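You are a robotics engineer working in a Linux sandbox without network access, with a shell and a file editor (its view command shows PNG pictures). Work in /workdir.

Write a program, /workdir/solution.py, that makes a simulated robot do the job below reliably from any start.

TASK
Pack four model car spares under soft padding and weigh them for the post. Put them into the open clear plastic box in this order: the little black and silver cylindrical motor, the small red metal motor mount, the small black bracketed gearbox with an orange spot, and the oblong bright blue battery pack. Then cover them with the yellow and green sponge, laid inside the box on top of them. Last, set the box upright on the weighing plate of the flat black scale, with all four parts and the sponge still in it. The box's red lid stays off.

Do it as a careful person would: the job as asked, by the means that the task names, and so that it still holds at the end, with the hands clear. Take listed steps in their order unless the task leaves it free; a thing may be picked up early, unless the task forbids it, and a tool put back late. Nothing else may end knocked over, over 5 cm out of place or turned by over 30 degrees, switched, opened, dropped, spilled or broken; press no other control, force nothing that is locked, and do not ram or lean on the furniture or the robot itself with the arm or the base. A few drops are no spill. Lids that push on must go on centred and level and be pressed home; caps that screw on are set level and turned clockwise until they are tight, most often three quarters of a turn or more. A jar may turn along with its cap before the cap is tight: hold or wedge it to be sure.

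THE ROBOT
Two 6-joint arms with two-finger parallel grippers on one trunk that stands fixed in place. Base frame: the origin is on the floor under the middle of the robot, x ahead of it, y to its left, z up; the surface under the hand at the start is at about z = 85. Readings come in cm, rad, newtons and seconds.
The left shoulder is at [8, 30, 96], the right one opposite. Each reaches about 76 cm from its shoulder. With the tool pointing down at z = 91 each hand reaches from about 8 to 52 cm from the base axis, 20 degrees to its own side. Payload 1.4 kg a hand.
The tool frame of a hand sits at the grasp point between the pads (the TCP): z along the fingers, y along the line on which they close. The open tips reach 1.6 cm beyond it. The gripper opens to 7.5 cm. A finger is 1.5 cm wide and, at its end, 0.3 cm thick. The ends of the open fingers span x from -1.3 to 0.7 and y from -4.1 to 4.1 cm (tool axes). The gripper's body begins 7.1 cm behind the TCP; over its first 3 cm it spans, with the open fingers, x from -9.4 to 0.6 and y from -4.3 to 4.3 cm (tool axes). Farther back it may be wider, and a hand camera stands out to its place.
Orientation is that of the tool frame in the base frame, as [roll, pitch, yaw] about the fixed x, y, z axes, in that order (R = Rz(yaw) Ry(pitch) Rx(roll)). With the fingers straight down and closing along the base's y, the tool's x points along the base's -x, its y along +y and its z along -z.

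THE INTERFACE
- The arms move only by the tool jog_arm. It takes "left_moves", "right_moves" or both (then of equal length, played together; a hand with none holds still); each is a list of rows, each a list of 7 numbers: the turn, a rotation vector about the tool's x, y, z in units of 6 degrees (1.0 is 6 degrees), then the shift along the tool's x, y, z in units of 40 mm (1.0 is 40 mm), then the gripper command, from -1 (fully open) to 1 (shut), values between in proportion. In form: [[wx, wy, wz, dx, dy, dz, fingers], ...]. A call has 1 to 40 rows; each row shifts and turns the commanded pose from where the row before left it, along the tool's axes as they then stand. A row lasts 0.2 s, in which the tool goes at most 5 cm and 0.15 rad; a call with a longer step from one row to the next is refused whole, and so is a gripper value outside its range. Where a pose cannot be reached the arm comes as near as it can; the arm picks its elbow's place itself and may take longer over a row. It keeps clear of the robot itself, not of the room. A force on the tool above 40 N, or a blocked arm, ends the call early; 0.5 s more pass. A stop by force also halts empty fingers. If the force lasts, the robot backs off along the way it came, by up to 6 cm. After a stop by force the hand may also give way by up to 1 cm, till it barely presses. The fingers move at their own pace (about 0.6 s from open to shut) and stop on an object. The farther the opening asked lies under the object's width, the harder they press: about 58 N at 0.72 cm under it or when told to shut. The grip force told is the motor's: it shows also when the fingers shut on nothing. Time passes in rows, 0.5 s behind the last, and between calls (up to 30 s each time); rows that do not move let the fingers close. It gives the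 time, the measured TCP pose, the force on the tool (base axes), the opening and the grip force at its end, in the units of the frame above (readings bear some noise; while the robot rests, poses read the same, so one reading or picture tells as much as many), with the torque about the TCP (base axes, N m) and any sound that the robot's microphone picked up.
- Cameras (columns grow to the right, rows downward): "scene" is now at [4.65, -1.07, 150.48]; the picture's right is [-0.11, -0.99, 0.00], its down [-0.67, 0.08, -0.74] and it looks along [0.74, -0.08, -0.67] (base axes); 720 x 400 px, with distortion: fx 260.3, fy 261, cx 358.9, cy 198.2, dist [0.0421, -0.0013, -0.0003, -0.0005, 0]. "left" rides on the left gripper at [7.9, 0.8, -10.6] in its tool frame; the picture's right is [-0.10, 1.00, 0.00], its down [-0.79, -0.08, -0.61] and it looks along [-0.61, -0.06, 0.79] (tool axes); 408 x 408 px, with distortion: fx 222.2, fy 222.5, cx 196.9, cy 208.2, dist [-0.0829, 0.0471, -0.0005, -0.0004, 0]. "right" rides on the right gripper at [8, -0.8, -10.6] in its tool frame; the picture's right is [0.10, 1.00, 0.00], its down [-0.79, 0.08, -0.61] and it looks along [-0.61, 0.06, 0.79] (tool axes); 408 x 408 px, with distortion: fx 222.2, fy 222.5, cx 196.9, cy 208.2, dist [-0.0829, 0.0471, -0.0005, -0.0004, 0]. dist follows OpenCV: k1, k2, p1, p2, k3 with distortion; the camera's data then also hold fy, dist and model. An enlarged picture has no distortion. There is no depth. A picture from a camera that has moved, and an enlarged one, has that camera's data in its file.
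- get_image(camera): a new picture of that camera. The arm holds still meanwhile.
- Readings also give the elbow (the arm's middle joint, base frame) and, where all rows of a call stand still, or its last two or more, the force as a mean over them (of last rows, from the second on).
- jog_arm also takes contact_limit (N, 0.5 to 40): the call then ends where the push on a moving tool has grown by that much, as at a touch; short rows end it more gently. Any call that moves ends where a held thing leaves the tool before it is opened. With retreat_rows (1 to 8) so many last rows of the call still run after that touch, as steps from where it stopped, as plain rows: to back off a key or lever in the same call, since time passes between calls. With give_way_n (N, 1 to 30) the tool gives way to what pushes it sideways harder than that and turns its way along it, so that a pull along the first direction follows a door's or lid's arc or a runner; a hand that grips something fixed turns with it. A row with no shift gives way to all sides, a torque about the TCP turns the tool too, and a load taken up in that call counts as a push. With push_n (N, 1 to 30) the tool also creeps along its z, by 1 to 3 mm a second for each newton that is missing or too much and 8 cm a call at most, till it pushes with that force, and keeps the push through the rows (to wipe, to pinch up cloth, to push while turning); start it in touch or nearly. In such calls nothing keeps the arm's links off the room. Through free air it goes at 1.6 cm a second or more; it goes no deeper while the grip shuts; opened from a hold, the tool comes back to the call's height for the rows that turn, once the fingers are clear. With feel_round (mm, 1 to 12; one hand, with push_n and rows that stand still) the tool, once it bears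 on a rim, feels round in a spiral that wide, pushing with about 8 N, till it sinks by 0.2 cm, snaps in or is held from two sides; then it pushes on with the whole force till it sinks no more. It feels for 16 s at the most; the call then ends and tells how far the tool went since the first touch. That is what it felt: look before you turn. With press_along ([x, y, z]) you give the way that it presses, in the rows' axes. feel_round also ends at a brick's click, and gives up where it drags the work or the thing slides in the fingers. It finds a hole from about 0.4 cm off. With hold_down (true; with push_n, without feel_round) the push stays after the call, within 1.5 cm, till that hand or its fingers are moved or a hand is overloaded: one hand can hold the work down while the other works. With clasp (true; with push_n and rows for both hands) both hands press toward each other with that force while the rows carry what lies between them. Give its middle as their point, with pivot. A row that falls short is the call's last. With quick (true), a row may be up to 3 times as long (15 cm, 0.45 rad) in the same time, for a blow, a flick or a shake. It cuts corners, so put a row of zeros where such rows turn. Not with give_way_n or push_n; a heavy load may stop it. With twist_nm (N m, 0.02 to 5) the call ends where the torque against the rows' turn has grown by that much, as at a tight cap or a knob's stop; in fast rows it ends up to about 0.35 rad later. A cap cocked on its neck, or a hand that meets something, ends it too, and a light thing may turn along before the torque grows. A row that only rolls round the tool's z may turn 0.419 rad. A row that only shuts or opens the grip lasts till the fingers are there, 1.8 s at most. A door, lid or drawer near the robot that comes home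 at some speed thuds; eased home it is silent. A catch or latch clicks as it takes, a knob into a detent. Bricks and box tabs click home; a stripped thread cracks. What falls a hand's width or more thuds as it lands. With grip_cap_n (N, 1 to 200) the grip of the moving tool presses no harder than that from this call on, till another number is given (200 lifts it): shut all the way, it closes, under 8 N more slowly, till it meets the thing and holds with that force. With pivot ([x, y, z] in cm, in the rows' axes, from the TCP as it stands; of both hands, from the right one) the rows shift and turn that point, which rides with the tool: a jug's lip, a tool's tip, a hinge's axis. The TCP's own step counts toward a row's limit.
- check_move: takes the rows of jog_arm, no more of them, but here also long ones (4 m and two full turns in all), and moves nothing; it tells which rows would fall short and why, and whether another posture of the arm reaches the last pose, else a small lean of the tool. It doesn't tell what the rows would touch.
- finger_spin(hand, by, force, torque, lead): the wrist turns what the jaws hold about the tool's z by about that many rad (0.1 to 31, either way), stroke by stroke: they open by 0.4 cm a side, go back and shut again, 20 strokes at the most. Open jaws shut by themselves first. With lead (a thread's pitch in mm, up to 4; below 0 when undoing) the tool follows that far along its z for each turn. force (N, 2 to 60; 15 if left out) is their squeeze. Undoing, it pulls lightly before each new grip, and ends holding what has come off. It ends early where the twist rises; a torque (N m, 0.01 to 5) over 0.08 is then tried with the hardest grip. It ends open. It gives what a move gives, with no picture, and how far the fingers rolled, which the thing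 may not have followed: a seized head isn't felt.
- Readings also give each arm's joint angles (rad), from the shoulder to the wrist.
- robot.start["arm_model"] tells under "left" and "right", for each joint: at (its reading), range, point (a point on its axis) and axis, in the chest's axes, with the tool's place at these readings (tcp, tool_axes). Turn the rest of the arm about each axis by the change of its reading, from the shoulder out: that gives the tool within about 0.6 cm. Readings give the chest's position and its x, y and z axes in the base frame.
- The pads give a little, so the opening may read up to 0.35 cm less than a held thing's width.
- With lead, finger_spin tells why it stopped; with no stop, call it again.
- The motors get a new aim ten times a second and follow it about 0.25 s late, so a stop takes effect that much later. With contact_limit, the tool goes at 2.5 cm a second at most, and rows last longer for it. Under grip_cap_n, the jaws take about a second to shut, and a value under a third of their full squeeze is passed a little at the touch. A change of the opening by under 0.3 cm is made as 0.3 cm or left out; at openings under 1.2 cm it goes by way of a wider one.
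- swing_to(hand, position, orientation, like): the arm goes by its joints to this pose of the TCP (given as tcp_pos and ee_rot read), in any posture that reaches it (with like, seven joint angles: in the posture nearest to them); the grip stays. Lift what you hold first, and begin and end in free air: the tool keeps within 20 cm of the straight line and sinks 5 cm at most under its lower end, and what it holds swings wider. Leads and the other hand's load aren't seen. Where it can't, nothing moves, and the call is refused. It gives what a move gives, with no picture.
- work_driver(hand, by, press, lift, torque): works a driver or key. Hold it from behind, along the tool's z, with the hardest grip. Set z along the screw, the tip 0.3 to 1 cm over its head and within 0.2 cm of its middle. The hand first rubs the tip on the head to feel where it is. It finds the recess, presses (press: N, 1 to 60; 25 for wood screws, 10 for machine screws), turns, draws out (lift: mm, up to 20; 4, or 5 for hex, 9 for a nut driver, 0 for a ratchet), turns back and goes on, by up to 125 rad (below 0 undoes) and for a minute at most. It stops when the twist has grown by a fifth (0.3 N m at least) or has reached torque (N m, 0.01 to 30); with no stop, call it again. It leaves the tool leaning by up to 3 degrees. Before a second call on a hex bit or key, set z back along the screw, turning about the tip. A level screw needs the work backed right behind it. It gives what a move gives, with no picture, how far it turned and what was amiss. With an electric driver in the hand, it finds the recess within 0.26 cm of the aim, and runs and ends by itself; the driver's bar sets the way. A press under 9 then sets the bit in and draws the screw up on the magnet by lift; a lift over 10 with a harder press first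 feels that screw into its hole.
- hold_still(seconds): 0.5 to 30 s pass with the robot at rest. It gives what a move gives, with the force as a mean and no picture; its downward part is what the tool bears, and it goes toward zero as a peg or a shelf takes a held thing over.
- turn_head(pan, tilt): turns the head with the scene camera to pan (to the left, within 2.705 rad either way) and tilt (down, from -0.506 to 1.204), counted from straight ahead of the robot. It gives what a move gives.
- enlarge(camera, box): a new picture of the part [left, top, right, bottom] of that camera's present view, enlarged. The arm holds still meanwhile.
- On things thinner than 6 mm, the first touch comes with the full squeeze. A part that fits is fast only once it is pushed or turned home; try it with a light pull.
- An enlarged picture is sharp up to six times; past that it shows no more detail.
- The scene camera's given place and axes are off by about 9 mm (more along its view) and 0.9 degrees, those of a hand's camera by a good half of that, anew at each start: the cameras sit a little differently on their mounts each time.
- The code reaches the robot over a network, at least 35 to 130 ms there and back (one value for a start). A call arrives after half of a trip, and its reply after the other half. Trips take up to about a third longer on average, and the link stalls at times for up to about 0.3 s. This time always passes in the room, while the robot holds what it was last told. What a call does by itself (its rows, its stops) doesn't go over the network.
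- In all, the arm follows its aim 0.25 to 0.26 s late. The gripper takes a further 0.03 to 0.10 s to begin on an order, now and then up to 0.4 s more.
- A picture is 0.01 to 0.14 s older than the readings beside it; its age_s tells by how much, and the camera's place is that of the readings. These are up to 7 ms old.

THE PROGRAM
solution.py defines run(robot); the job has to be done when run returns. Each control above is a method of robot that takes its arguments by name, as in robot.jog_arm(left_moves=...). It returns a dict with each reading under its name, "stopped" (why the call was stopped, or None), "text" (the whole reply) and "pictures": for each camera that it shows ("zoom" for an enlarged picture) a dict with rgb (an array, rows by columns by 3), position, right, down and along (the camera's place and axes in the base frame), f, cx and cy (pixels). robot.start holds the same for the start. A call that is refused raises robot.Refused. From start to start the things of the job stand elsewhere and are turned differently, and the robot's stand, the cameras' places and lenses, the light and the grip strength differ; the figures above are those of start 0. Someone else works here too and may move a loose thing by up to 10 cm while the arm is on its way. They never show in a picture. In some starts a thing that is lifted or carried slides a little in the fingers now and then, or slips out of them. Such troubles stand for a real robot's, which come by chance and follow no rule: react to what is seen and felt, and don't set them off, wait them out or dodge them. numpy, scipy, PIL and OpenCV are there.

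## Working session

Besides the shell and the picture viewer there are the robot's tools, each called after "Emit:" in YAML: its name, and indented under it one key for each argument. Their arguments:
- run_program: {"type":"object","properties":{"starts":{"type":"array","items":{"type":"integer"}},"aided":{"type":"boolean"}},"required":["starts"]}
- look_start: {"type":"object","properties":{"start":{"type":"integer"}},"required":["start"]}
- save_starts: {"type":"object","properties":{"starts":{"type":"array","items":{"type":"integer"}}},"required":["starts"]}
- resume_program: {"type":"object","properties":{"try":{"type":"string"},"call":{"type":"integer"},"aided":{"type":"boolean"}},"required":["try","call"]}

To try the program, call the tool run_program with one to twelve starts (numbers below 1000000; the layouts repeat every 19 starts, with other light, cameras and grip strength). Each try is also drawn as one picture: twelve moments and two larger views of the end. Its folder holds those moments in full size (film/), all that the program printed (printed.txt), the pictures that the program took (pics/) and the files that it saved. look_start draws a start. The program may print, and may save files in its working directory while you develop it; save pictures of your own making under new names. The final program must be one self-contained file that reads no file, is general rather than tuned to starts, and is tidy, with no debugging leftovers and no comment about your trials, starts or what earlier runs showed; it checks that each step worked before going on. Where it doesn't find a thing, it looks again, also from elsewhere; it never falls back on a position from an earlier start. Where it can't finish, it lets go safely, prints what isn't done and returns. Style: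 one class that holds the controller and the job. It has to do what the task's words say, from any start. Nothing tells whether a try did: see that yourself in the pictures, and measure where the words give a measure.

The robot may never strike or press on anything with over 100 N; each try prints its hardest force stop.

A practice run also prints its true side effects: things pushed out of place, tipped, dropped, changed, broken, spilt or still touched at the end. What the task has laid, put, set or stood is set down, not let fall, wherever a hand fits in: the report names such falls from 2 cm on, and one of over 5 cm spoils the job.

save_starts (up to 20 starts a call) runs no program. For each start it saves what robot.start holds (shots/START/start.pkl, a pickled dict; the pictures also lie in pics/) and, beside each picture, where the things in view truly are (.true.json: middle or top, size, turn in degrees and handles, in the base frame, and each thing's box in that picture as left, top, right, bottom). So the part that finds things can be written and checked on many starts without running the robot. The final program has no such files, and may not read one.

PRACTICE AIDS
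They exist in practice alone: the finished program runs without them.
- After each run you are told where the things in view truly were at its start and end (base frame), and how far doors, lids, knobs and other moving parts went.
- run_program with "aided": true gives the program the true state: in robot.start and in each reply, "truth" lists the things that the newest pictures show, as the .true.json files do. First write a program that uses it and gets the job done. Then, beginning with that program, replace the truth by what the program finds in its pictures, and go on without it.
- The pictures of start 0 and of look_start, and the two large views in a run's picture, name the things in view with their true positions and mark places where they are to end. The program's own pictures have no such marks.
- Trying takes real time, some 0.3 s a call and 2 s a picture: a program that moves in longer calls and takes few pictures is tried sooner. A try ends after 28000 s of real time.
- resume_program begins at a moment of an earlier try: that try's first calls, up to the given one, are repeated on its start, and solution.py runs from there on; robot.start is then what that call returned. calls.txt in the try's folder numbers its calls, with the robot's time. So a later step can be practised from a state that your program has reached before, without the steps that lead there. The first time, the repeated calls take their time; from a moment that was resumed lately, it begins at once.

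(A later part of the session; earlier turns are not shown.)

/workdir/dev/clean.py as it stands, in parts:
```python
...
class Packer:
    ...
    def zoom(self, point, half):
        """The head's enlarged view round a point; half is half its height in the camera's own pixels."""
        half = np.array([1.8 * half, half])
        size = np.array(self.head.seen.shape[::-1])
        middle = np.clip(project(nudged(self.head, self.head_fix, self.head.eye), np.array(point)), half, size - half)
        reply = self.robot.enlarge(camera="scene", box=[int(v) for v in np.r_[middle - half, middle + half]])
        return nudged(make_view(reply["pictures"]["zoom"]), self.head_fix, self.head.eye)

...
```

Emit:
run_program:
  starts: [2014,2015,2016,2017,2018,2019,2020,2021,2022,2023]
  aided: false

```text
start 2014: the program ran to its end; ended at 378 s after 204 calls; force stops 0; side effects: none; picture: runs/037_start2014/film.png
truly, at the start (base frame, cm): brushless motor middle [39.8, 16.2, 85.8], turned 22.0 degrees; food box middle [45.0, 0.0, 88.0], turned -90.0 degrees; motor mount middle [50.1, 17.5, 85.5], turned -106.0 degrees; small bracketed gearbox middle [66.3, 19.0, 85.6], turned -36.0 degrees; small battery pack middle [61.4, 25.8, 85.5], turned -133.0 degrees; sponge middle [49.2, -14.7, 86.6]; scale pan top [59.2, 0.0, 86.8], turned 90.0 degrees; scale middle [61.0, 0.0, 85.9], turned 90.0 degrees; scale tare button middle [69.6, 5.5, 86.9], slid to -0.0 (shut 0.0, open 0.2); front right wheel middle [73.1, -53.0, 96.6], turned to -0.0 degrees (shut 0.0, open 360.0)
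truly, at the end (base frame, cm): brushless motor middle [58.9, 2.3, 88.0], turned 100.0 degrees; food box middle [58.7, -0.3, 89.8], turned -91.0 degrees; small bracketed gearbox middle [56.8, -2.4, 87.8], turned 20.0 degrees; sponge middle [58.7, -1.5, 90.1]
truly, parts that move: scale tare button slides from 0 (shut) to 2 (open) mm: -0 at the start, -0 to -0 on the way, -0 at the end; front right wheel turns from 0 (shut) to 360 (open) degrees: -0 at the start, -0 to -0 on the way, -0 at the end; throttle stick turns from 0 (shut) to 25 (open) degrees: 0 at the start, 0 to 0 on the way, 0 at the end; radio power switch slides from 0 (shut) to 10 (open) mm: 0 at the start, 0 to 0 on the way, 0 at the end; steering stick turns from 0 (shut) to 25 (open) degrees: -0 at the start, -0 to -0 on the way, -0 at the end; battery strap turns from 0 (shut) to 180 (open) degrees: 180 at the start, 180 to 180 on the way, 180 at the end; front left wheel turns from 0 (shut) to 360 (open) degrees: -0 at the start, -0 to -0 on the way, -0 at the end; steering tie rod turns from 0 (shut) to 30 (open) degrees: -0 at the start, -0 to -0 on the way, -0 at the end

start 2015: the program ran to its end; ended at 402 s after 230 calls; force stops 0; side effects: none; picture: runs/037_start2015/film.png
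truly, at the start (base frame, cm): brushless motor middle [49.7, 31.8, 85.8], turned 88.0 degrees; food box middle [51.8, 6.4, 88.0], turned -89.0 degrees; motor mount middle [68.2, 17.6, 85.5], turned 68.0 degrees; small bracketed gearbox middle [62.7, 18.4, 85.6], turned -153.0 degrees; small battery pack middle [58.1, 31.3, 85.5], turned -63.0 degrees; sponge middle [59.7, -24.6, 86.6]; scale pan top [69.2, 5.0, 86.8], turned 90.0 degrees
truly, at the end (base frame, cm): brushless motor middle [69.5, 8.4, 88.0], turned 100.0 degrees; food box middle [69.1, 5.0, 89.8], turned -91.0 degrees; small bracketed gearbox middle [68.2, 6.2, 87.8], turned -82.0 degrees; small battery pack middle [68.8, 3.2, 87.7], turned -7.0 degrees; sponge middle [69.2, 5.5, 90.2]; scale pan top [69.2, 5.0, 86.8], turned 90.0 degrees
truly, parts that move: scale tare button slides from 0 (shut) to 2 (open) mm: -0 at the start, -0 to -0 on the way, -0 at the end; front right wheel turns from 0 (shut) to 360 (open) degrees: -0 at the start, -0 to -0 on the way, -0 at the end; front left wheel turns from 0 (shut) to 360 (open) degrees: -0 at the start, -0 to -0 on the way, -0 at the end; battery strap turns from 0 (shut) to 180 (open) degrees: 180 at the start, 180 to 180 on the way, 180 at the end; radio power switch slides from 0 (shut) to 10 (open) mm: 0 at the start, 0 to 0 on the way, 0 at the end; steering stick turns from 0 (shut) to 25 (open) degrees: -0 at the start, -0 to -0 on the way, -0 at the end; throttle stick turns from 0 (shut) to 25 (open) degrees: 0 at the start, 0 to 0 on the way, 0 at the end

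start 2016: the program ran to its end; ended at 365 s after 210 calls; force stops 0; side effects: none; picture: runs/037_start2016/film.png
truly, at the start (base frame, cm): brushless motor middle [43.1, 16.8, 85.8], turned 4.0 degrees; food box middle [45.0, -5.0, 88.0], turned -90.0 degrees; motor mount middle [55.8, 19.7, 85.5], turned -108.0 degrees; small bracketed gearbox middle [60.4, 9.4, 85.6], turned 109.0 degrees; small battery pack middle [45.0, 9.3, 85.5], turned 174.0 degrees; sponge middle [50.8, -23.1, 86.6]; scale pan top [59.2, -5.0, 86.8], turned 90.0 degrees; scale middle [61.0, -5.0, 85.9], turned 90.0 degrees; scale tare button middle [69.6, 0.5, 86.9], slid to -0.0 (shut 0.0, open 0.2); front right wheel middle [73.1, -58.0, 96.6], turned to -0.0 degrees (shut 0.0, open 360.0); light kit lead middle [74.3, -58.5, 85.9], turned -90.0 degrees
truly, at the end (base frame, cm): brushless motor middle [59.9, -1.7, 88.0], turned 99.0 degrees; food box middle [59.5, -4.9, 89.8], turned -89.0 degrees; motor mount middle [60.7, -3.4, 87.7], turned -93.0 degrees; small bracketed gearbox middle [58.1, -4.5, 87.8], turned 96.0 degrees; small battery pack middle [59.6, -7.1, 87.7], turned 167.0 degrees; sponge middle [59.7, -4.4, 90.2]; scale pan top [59.2, -5.0, 86.8], turned 90.0 degrees
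truly, parts that move: scale tare button slides from 0 (shut) to 2 (open) mm: -0 at the start, -0 to -0 on the way, -0 at the end; front right wheel turns from 0 (shut) to 360 (open) degrees: -0 at the start, -0 to -0 on the way, -0 at the end; throttle stick turns from 0 (shut) to 25 (open) degrees: 0 at the start, 0 to 0 on the way, 0 at the end; front left wheel turns from 0 (shut) to 360 (open) degrees: -0 at the start, -0 to -0 on the way, -0 at the end; battery strap turns from 0 (shut) to 180 (open) degrees: 180 at the start, 180 to 180 on the way, 180 at the end; steering tie rod turns from 0 (shut) to 30 (open) degrees: -0 at the start, -0 to -0 on the way, -0 at the end; left steering knuckle turns from 0 (shut) to 28 (open) degrees: 0 at the start, 0 to 0 on the way, 0 at the end; radio power switch slides from 0 (shut) to 10 (open) mm: 0 at the start, 0 to 0 on the way, 0 at the end

start 2017: the program ran to its end; ended at 360 s after 202 calls; force stops 0; side effects: none; picture: runs/037_start2017/film.png
truly, at the start (base frame, cm): brushless motor middle [43.4, 23.5, 85.8], turned 148.0 degrees; food box middle [45.0, -5.0, 88.0], turned -90.0 degrees; motor mount middle [39.1, 6.9, 85.5], turned -172.0 degrees; small bracketed gearbox middle [60.9, 10.2, 85.6], turned -84.0 degrees; small battery pack middle [48.4, 21.4, 85.5], turned 104.0 degrees; sponge middle [50.9, -34.9, 86.6]; scale pan top [59.2, -5.0, 86.8], turned 90.0 degrees; scale middle [61.0, -5.0, 85.9], turned 90.0 degrees; scale tare button middle [69.6, 0.5, 86.9], slid to -0.0 (shut 0.0, open 0.2); front right wheel middle [73.1, -58.0, 96.6], turned to -0.0 degrees (shut 0.0, open 360.0); light kit lead middle [74.3, -58.5, 85.9], turned -90.0 degrees
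truly, at the end (base frame, cm): brushless motor middle [59.7, -1.3, 88.0], turned 92.0 degrees; food box middle [59.4, -4.3, 89.8], turned -90.0 degrees; motor mount middle [61.0, -3.2, 87.7], turned -99.0 degrees; small bracketed gearbox middle [58.6, -3.4, 87.8], turned -96.0 degrees; small battery pack middle [59.4, -6.4, 87.7], turned 158.0 degrees; sponge middle [59.6, -4.4, 90.1]; scale pan top [59.2, -5.0, 86.8], turned 90.0 degrees
truly, parts that move: scale tare button slides from 0 (shut) to 2 (open) mm: -0 at the start, -0 to -0 on the way, -0 at the end; front right wheel turns from 0 (shut) to 360 (open) degrees: -0 at the start, -0 to -0 on the way, -0 at the end; throttle stick turns from 0 (shut) to 25 (open) degrees: 0 at the start, 0 to 0 on the way, 0 at the end; radio power switch slides from 0 (shut) to 10 (open) mm: 0 at the start, 0 to 0 on the way, 0 at the end; steering stick turns from 0 (shut) to 25 (open) degrees: -0 at the start, -0 to -0 on the way, -0 at the end; battery strap turns from 0 (shut) to 180 (open) degrees: 180 at the start, 180 to 180 on the way, 180 at the end; front left wheel turns from 0 (shut) to 360 (open) degrees: -0 at the start, -0 to -0 on the way, -0 at the end

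start 2018: the program ran to its end; ended at 354 s after 202 calls; force stops 0; side effects: none; picture: runs/037_start2018/film.png
truly, at the start (base frame, cm): brushless motor middle [41.2, 23.1, 85.8], turned 7.0 degrees; food box middle [45.0, -5.0, 88.0], turned -90.0 degrees; motor mount middle [41.7, 18.1, 85.5], turned 112.0 degrees; small bracketed gearbox middle [59.1, 14.6, 85.6], turned 146.0 degrees; small battery pack middle [61.0, 22.6, 85.5], turned 150.0 degrees; sponge middle [62.7, -24.0, 86.6]; scale pan top [59.2, -5.0, 86.8], turned 90.0 degrees; scale middle [61.0, -5.0, 85.9], turned 90.0 degrees; scale tare button middle [69.6, 0.5, 86.9], slid to -0.0 (shut 0.0, open 0.2); front right wheel middle [73.1, -58.0, 96.6], turned to -0.0 degrees (shut 0.0, open 360.0); light kit lead middle [74.3, -58.5, 85.9], turned -90.0 degrees
truly, at the end (base frame, cm): brushless motor middle [60.2, -1.4, 88.0], turned 99.0 degrees; food box middle [59.5, -4.8, 89.8], turned -89.0 degrees; motor mount middle [61.4, -4.8, 87.7], turned 92.0 degrees; small bracketed gearbox middle [58.7, -4.1, 87.8], turned -170.0 degrees; small battery pack middle [59.6, -6.5, 87.7], turned 167.0 degrees; sponge middle [59.7, -3.9, 90.2]; scale pan top [59.2, -5.0, 86.8], turned 90.0 degrees
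truly, parts that move: scale tare button slides from 0 (shut) to 2 (open) mm: -0 at the start, -0 to -0 on the way, -0 at the end; front right wheel turns from 0 (shut) to 360 (open) degrees: -0 at the start, -0 to -0 on the way, -0 at the end; throttle stick turns from 0 (shut) to 25 (open) degrees: 0 at the start, 0 to 0 on the way, 0 at the end; radio power switch slides from 0 (shut) to 10 (open) mm: 0 at the start, 0 to 0 on the way, 0 at the end; battery strap turns from 0 (shut) to 180 (open) degrees: 180 at the start, 180 to 180 on the way, 180 at the end; front left wheel turns from 0 (shut) to 360 (open) degrees: -0 at the start, -0 to -0 on the way, -0 at the end; steering tie rod turns from 0 (shut) to 30 (open) degrees: -0 at the start, -0 to -0 on the way, -0 at the end; left steering knuckle turns from 0 (shut) to 28 (open) degrees: 0 at the start, 0 to 0 on the way, 0 at the end

start 2019: the program ran to its end; ended at 350 s after 202 calls; force stops 0; side effects: none; picture: runs/037_start2019/film.png
truly, at the start (base frame, cm): brushless motor middle [40.2, 18.0, 85.8], turned 135.0 degrees; food box middle [45.0, -5.0, 88.0], turned -90.0 degrees; motor mount middle [49.1, 12.8, 85.5], turned -2.0 degrees; small bracketed gearbox middle [64.9, 19.0, 85.6], turned -3.0 degrees; small battery pack middle [46.2, 8.0, 85.5], turned -156.0 degrees; sponge middle [52.8, -29.3, 86.6]; scale pan top [59.2, -5.0, 86.8], turned 90.0 degrees; scale middle [61.0, -5.0, 85.9], turned 90.0 degrees; scale tare button middle [69.6, 0.5, 86.9], slid to -0.0 (shut 0.0, open 0.2); front right wheel middle [73.1, -58.0, 96.6], turned to -0.0 degrees (shut 0.0, open 360.0)
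truly, at the end (base frame, cm): brushless motor middle [59.4, -1.6, 88.0], turned 88.0 degrees; food box middle [58.9, -4.9, 89.8], turned -90.0 degrees; motor mount middle [61.2, -4.9, 87.7], turned 90.0 degrees; small bracketed gearbox middle [59.0, -4.3, 87.8], turned -10.0 degrees; small battery pack middle [59.1, -6.9, 87.7], turned 169.0 degrees; sponge middle [59.2, -4.5, 90.2]; scale pan top [59.2, -5.0, 86.8], turned 90.0 degrees
truly, parts that move: scale tare button slides from 0 (shut) to 2 (open) mm: -0 at the start, -0 to -0 on the way, -0 at the end; front right wheel turns from 0 (shut) to 360 (open) degrees: -0 at the start, -0 to -0 on the way, -0 at the end; radio power switch slides from 0 (shut) to 10 (open) mm: 0 at the start, 0 to 0 on the way, 0 at the end; battery strap turns from 0 (shut) to 180 (open) degrees: 180 at the start, 180 to 180 on the way, 180 at the end; front left wheel turns from 0 (shut) to 360 (open) degrees: -0 at the start, -0 to -0 on the way, -0 at the end; steering tie rod turns from 0 (shut) to 30 (open) degrees: -0 at the start, -0 to -0 on the way, -0 at the end; steering servo arm turns from 0 (shut) to 30 (open) degrees: 0 at the start, 0 to 0 on the way, 0 at the end; throttle stick turns from 0 (shut) to 25 (open) degrees: 0 at the start, 0 to 0 on the way, 0 at the end

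start 2020: the program ran to its end; ended at 357 s after 200 calls; force stops 0; side effects: none; picture: runs/037_start2020/film.png
truly, at the start (base frame, cm): brushless motor middle [46.0, 7.6, 85.8], turned -134.0 degrees; food box middle [45.0, -5.0, 88.0], turned -90.0 degrees; motor mount middle [45.1, 16.7, 85.5], turned 132.0 degrees; small bracketed gearbox middle [56.1, 12.0, 85.6], turned -178.0 degrees; small battery pack middle [57.2, 21.6, 85.5], turned 117.0 degrees; sponge middle [49.4, -30.2, 86.6]; scale pan top [59.2, -5.0, 86.8], turned 90.0 degrees; scale middle [61.0, -5.0, 85.9], turned 90.0 degrees; scale tare button middle [69.6, 0.5, 86.9], slid to -0.0 (shut 0.0, open 0.2); front right wheel middle [73.1, -58.0, 96.6], turned to -0.0 degrees (shut 0.0, open 360.0); light kit lead middle [74.3, -58.5, 85.9], turned -90.0 degrees
truly, at the end (base frame, cm): brushless motor middle [60.0, -1.6, 88.0], turned -78.0 degrees; food box middle [59.6, -4.6, 89.8], turned -90.0 degrees; motor mount middle [61.5, -4.7, 87.7], turned 91.0 degrees; small bracketed gearbox middle [58.6, -4.3, 87.8], turned -165.0 degrees; small battery pack middle [59.5, -6.5, 87.7], turned 167.0 degrees; sponge middle [59.8, -4.1, 90.2]; scale pan top [59.2, -5.0, 86.8], turned 90.0 degrees
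truly, parts that move: scale tare button slides from 0 (shut) to 2 (open) mm: -0 at the start, -0 to -0 on the way, -0 at the end; front right wheel turns from 0 (shut) to 360 (open) degrees: -0 at the start, -0 to -0 on the way, -0 at the end; throttle stick turns from 0 (shut) to 25 (open) degrees: 0 at the start, 0 to 0 on the way, 0 at the end; radio power switch slides from 0 (shut) to 10 (open) mm: 0 at the start, 0 to 0 on the way, 0 at the end; steering stick turns from 0 (shut) to 25 (open) degrees: -0 at the start, -0 to -0 on the way, -0 at the end; battery strap turns from 0 (shut) to 180 (open) degrees: 180 at the start, 180 to 180 on the way, 180 at the end; front left wheel turns from 0 (shut) to 360 (open) degrees: -0 at the start, -0 to -0 on the way, -0 at the end; charger mode key slides from 0 (shut) to 1 (open) mm: -0 at the start, -0 to -0 on the way, -0 at the end

start 2021: the program ran to its end; ended at 343 s after 204 calls; force stops 0; side effects: none; picture: runs/037_start2021/film.png
truly, at the start (base frame, cm): brushless motor middle [39.0, 5.5, 85.8], turned 114.0 degrees; food box middle [42.2, -9.9, 88.0], turned -96.0 degrees; motor mount middle [52.6, 3.0, 85.5], turned 70.0 degrees; small bracketed gearbox middle [62.9, 2.8, 85.6], turned 93.0 degrees; small battery pack middle [43.7, 2.3, 85.5], turned -69.0 degrees; sponge middle [45.3, -25.7, 86.6]; scale pan top [59.2, -10.0, 86.8], turned 90.0 degrees; scale middle [61.0, -10.0, 85.9], turned 90.0 degrees
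truly, at the end (base frame, cm): brushless motor middle [60.4, -6.3, 88.0], turned 90.0 degrees; food box middle [59.7, -9.5, 89.8], turned -90.0 degrees; motor mount middle [62.0, -9.5, 87.7], turned 90.0 degrees; small bracketed gearbox middle [59.1, -8.5, 87.8], turned 86.0 degrees; small battery pack middle [59.6, -11.9, 87.7], turned -5.0 degrees; sponge middle [59.8, -9.1, 90.2]; scale pan top [59.2, -10.0, 86.8], turned 90.0 degrees
truly, parts that move: scale tare button slides from 0 (shut) to 2 (open) mm: -0 at the start, -0 to -0 on the way, -0 at the end; throttle stick turns from 0 (shut) to 25 (open) degrees: 0 at the start, 0 to 0 on the way, 0 at the end; front right wheel turns from 0 (shut) to 360 (open) degrees: -0 at the start, -0 to -0 on the way, -0 at the end; battery strap turns from 0 (shut) to 180 (open) degrees: 180 at the start, 180 to 180 on the way, 180 at the end; front left wheel turns from 0 (shut) to 360 (open) degrees: -0 at the start, -0 to -0 on the way, -0 at the end; radio power switch slides from 0 (shut) to 10 (open) mm: 0 at the start, 0 to 0 on the way, 0 at the end; steering stick turns from 0 (shut) to 25 (open) degrees: -0 at the start, -0 to -0 on the way, -0 at the end

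start 2022: the program ran to its end; ended at 395 s after 228 calls; force stops 0; side effects: none; picture: runs/037_start2022/film.png
truly, at the start (base frame, cm): brushless motor middle [39.1, 13.3, 85.8], turned 94.0 degrees; food box middle [40.0, -10.0, 88.0], turned -90.0 degrees; motor mount middle [40.6, 1.9, 85.5], turned 33.0 degrees; small bracketed gearbox middle [49.7, 18.8, 85.6], turned -138.0 degrees; small battery pack middle [48.8, 13.8, 85.5], turned 75.0 degrees; sponge middle [43.4, -33.8, 86.6]; scale pan top [54.2, -10.0, 86.8], turned 90.0 degrees; scale middle [56.0, -10.0, 85.9], turned 90.0 degrees; scale tare button middle [64.6, -4.5, 86.9], slid to -0.0 (shut 0.0, open 0.2); pickup body shell middle [78.9, 10.5, 88.8], turned -90.0 degrees
truly, at the end (base frame, cm): brushless motor middle [54.8, -6.1, 88.0], turned 98.0 degrees; food box middle [54.5, -9.2, 89.8], turned -90.0 degrees; motor mount middle [56.2, -9.1, 87.7], turned 90.0 degrees; small bracketed gearbox middle [53.4, -8.8, 87.8], turned -90.0 degrees; small battery pack middle [54.2, -11.7, 87.7], turned 177.0 degrees; sponge middle [54.3, -8.6, 90.2]
truly, parts that move: scale tare button slides from 0 (shut) to 2 (open) mm: -0 at the start, -0 to -0 on the way, -0 at the end; throttle stick turns from 0 (shut) to 25 (open) degrees: 0 at the start, 0 to 0 on the way, 0 at the end; radio power switch slides from 0 (shut) to 10 (open) mm: 0 at the start, 0 to 0 on the way, 0 at the end; steering stick turns from 0 (shut) to 25 (open) degrees: -0 at the start, -0 to -0 on the way, -0 at the end; front right wheel turns from 0 (shut) to 360 (open) degrees: -0 at the start, -0 to -0 on the way, -0 at the end

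start 2023: the program ran to its end; ended at 382 s after 205 calls; force stops 0; side effects: none; picture: runs/037_start2023/film.png
truly, at the start (base frame, cm): brushless motor middle [57.4, 11.1, 85.8], turned 32.0 degrees; food box middle [45.0, -10.0, 88.0], turned -90.0 degrees; motor mount middle [42.1, 2.0, 85.5], turned 152.0 degrees; small bracketed gearbox middle [60.0, 17.2, 85.6], turned -13.0 degrees; small battery pack middle [42.7, 12.8, 85.5], turned 138.0 degrees; sponge middle [58.0, -32.8, 86.6]; scale pan top [59.2, -10.0, 86.8], turned 90.0 degrees; scale middle [61.0, -10.0, 85.9], turned 90.0 degrees; scale tare button middle [69.6, -4.5, 86.9], slid to -0.0 (shut 0.0, open 0.2)
truly, at the end (base frame, cm): brushless motor middle [59.5, -6.7, 88.0], turned 88.0 degrees; food box middle [58.6, -9.6, 89.8], turned -89.0 degrees; motor mount middle [59.8, -9.6, 87.7], turned -93.0 degrees; small bracketed gearbox middle [57.1, -9.8, 87.8], turned 3.0 degrees; small battery pack middle [58.8, -12.3, 87.7], turned 176.0 degrees; sponge middle [58.5, -10.0, 90.1]; scale pan top [59.2, -10.0, 86.8], turned 90.0 degrees
truly, parts that move: scale tare button slides from 0 (shut) to 2 (open) mm: -0 at the start, -0 to -0 on the way, -0 at the end; radio power switch slides from 0 (shut) to 10 (open) mm: 0 at the start, 0 to 0 on the way, 0 at the end; front right wheel turns from 0 (shut) to 360 (open) degrees: -0 at the start, -0 to -0 on the way, -0 at the end; throttle stick turns from 0 (shut) to 25 (open) degrees: 0 at the start, 0 to 0 on the way, 0 at the end; steering stick turns from 0 (shut) to 25 (open) degrees: -0 at the start, -0 to -0 on the way, -0 at the end; battery strap turns from 0 (shut) to 180 (open) degrees: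 180 at the start, 180 to 180 on the way, 180 at the end
```

```bash
cd /workdir/dev; cat ../runs/037_*/printed.txt; python3 - <<'E'
import glob,os,cv2,numpy as np
rows=[]
for run in ('2014','2015'):
    d=glob.glob(f'/workdir/runs/037*{run}')[0]
    z=sorted(glob.glob(d+'/pics/*zoom.png')); n=[int(os.path.basename(f)[:3]) for f in z]
    sel=[z[i+1] for i in range(len(z)-1) if n[i+1]==n[i]+1 and n[i]>45][-6:]
    ims=[]
    for f in sel:
        im=cv2.imread(f); im=cv2.resize(im,(420,233),interpolation=cv2.INTER_AREA)
        cv2.putText(im,run+' '+os.path.basename(f),(4,14),0,0.45,(0,255,255),1); ims.append(im)
    rows+= [np.hstack(ims[:3]),np.hstack(ims[3:])]
cv2.imwrite('/tmp/a.png',np.vstack(rows))
E
```

```text
(no output)
```

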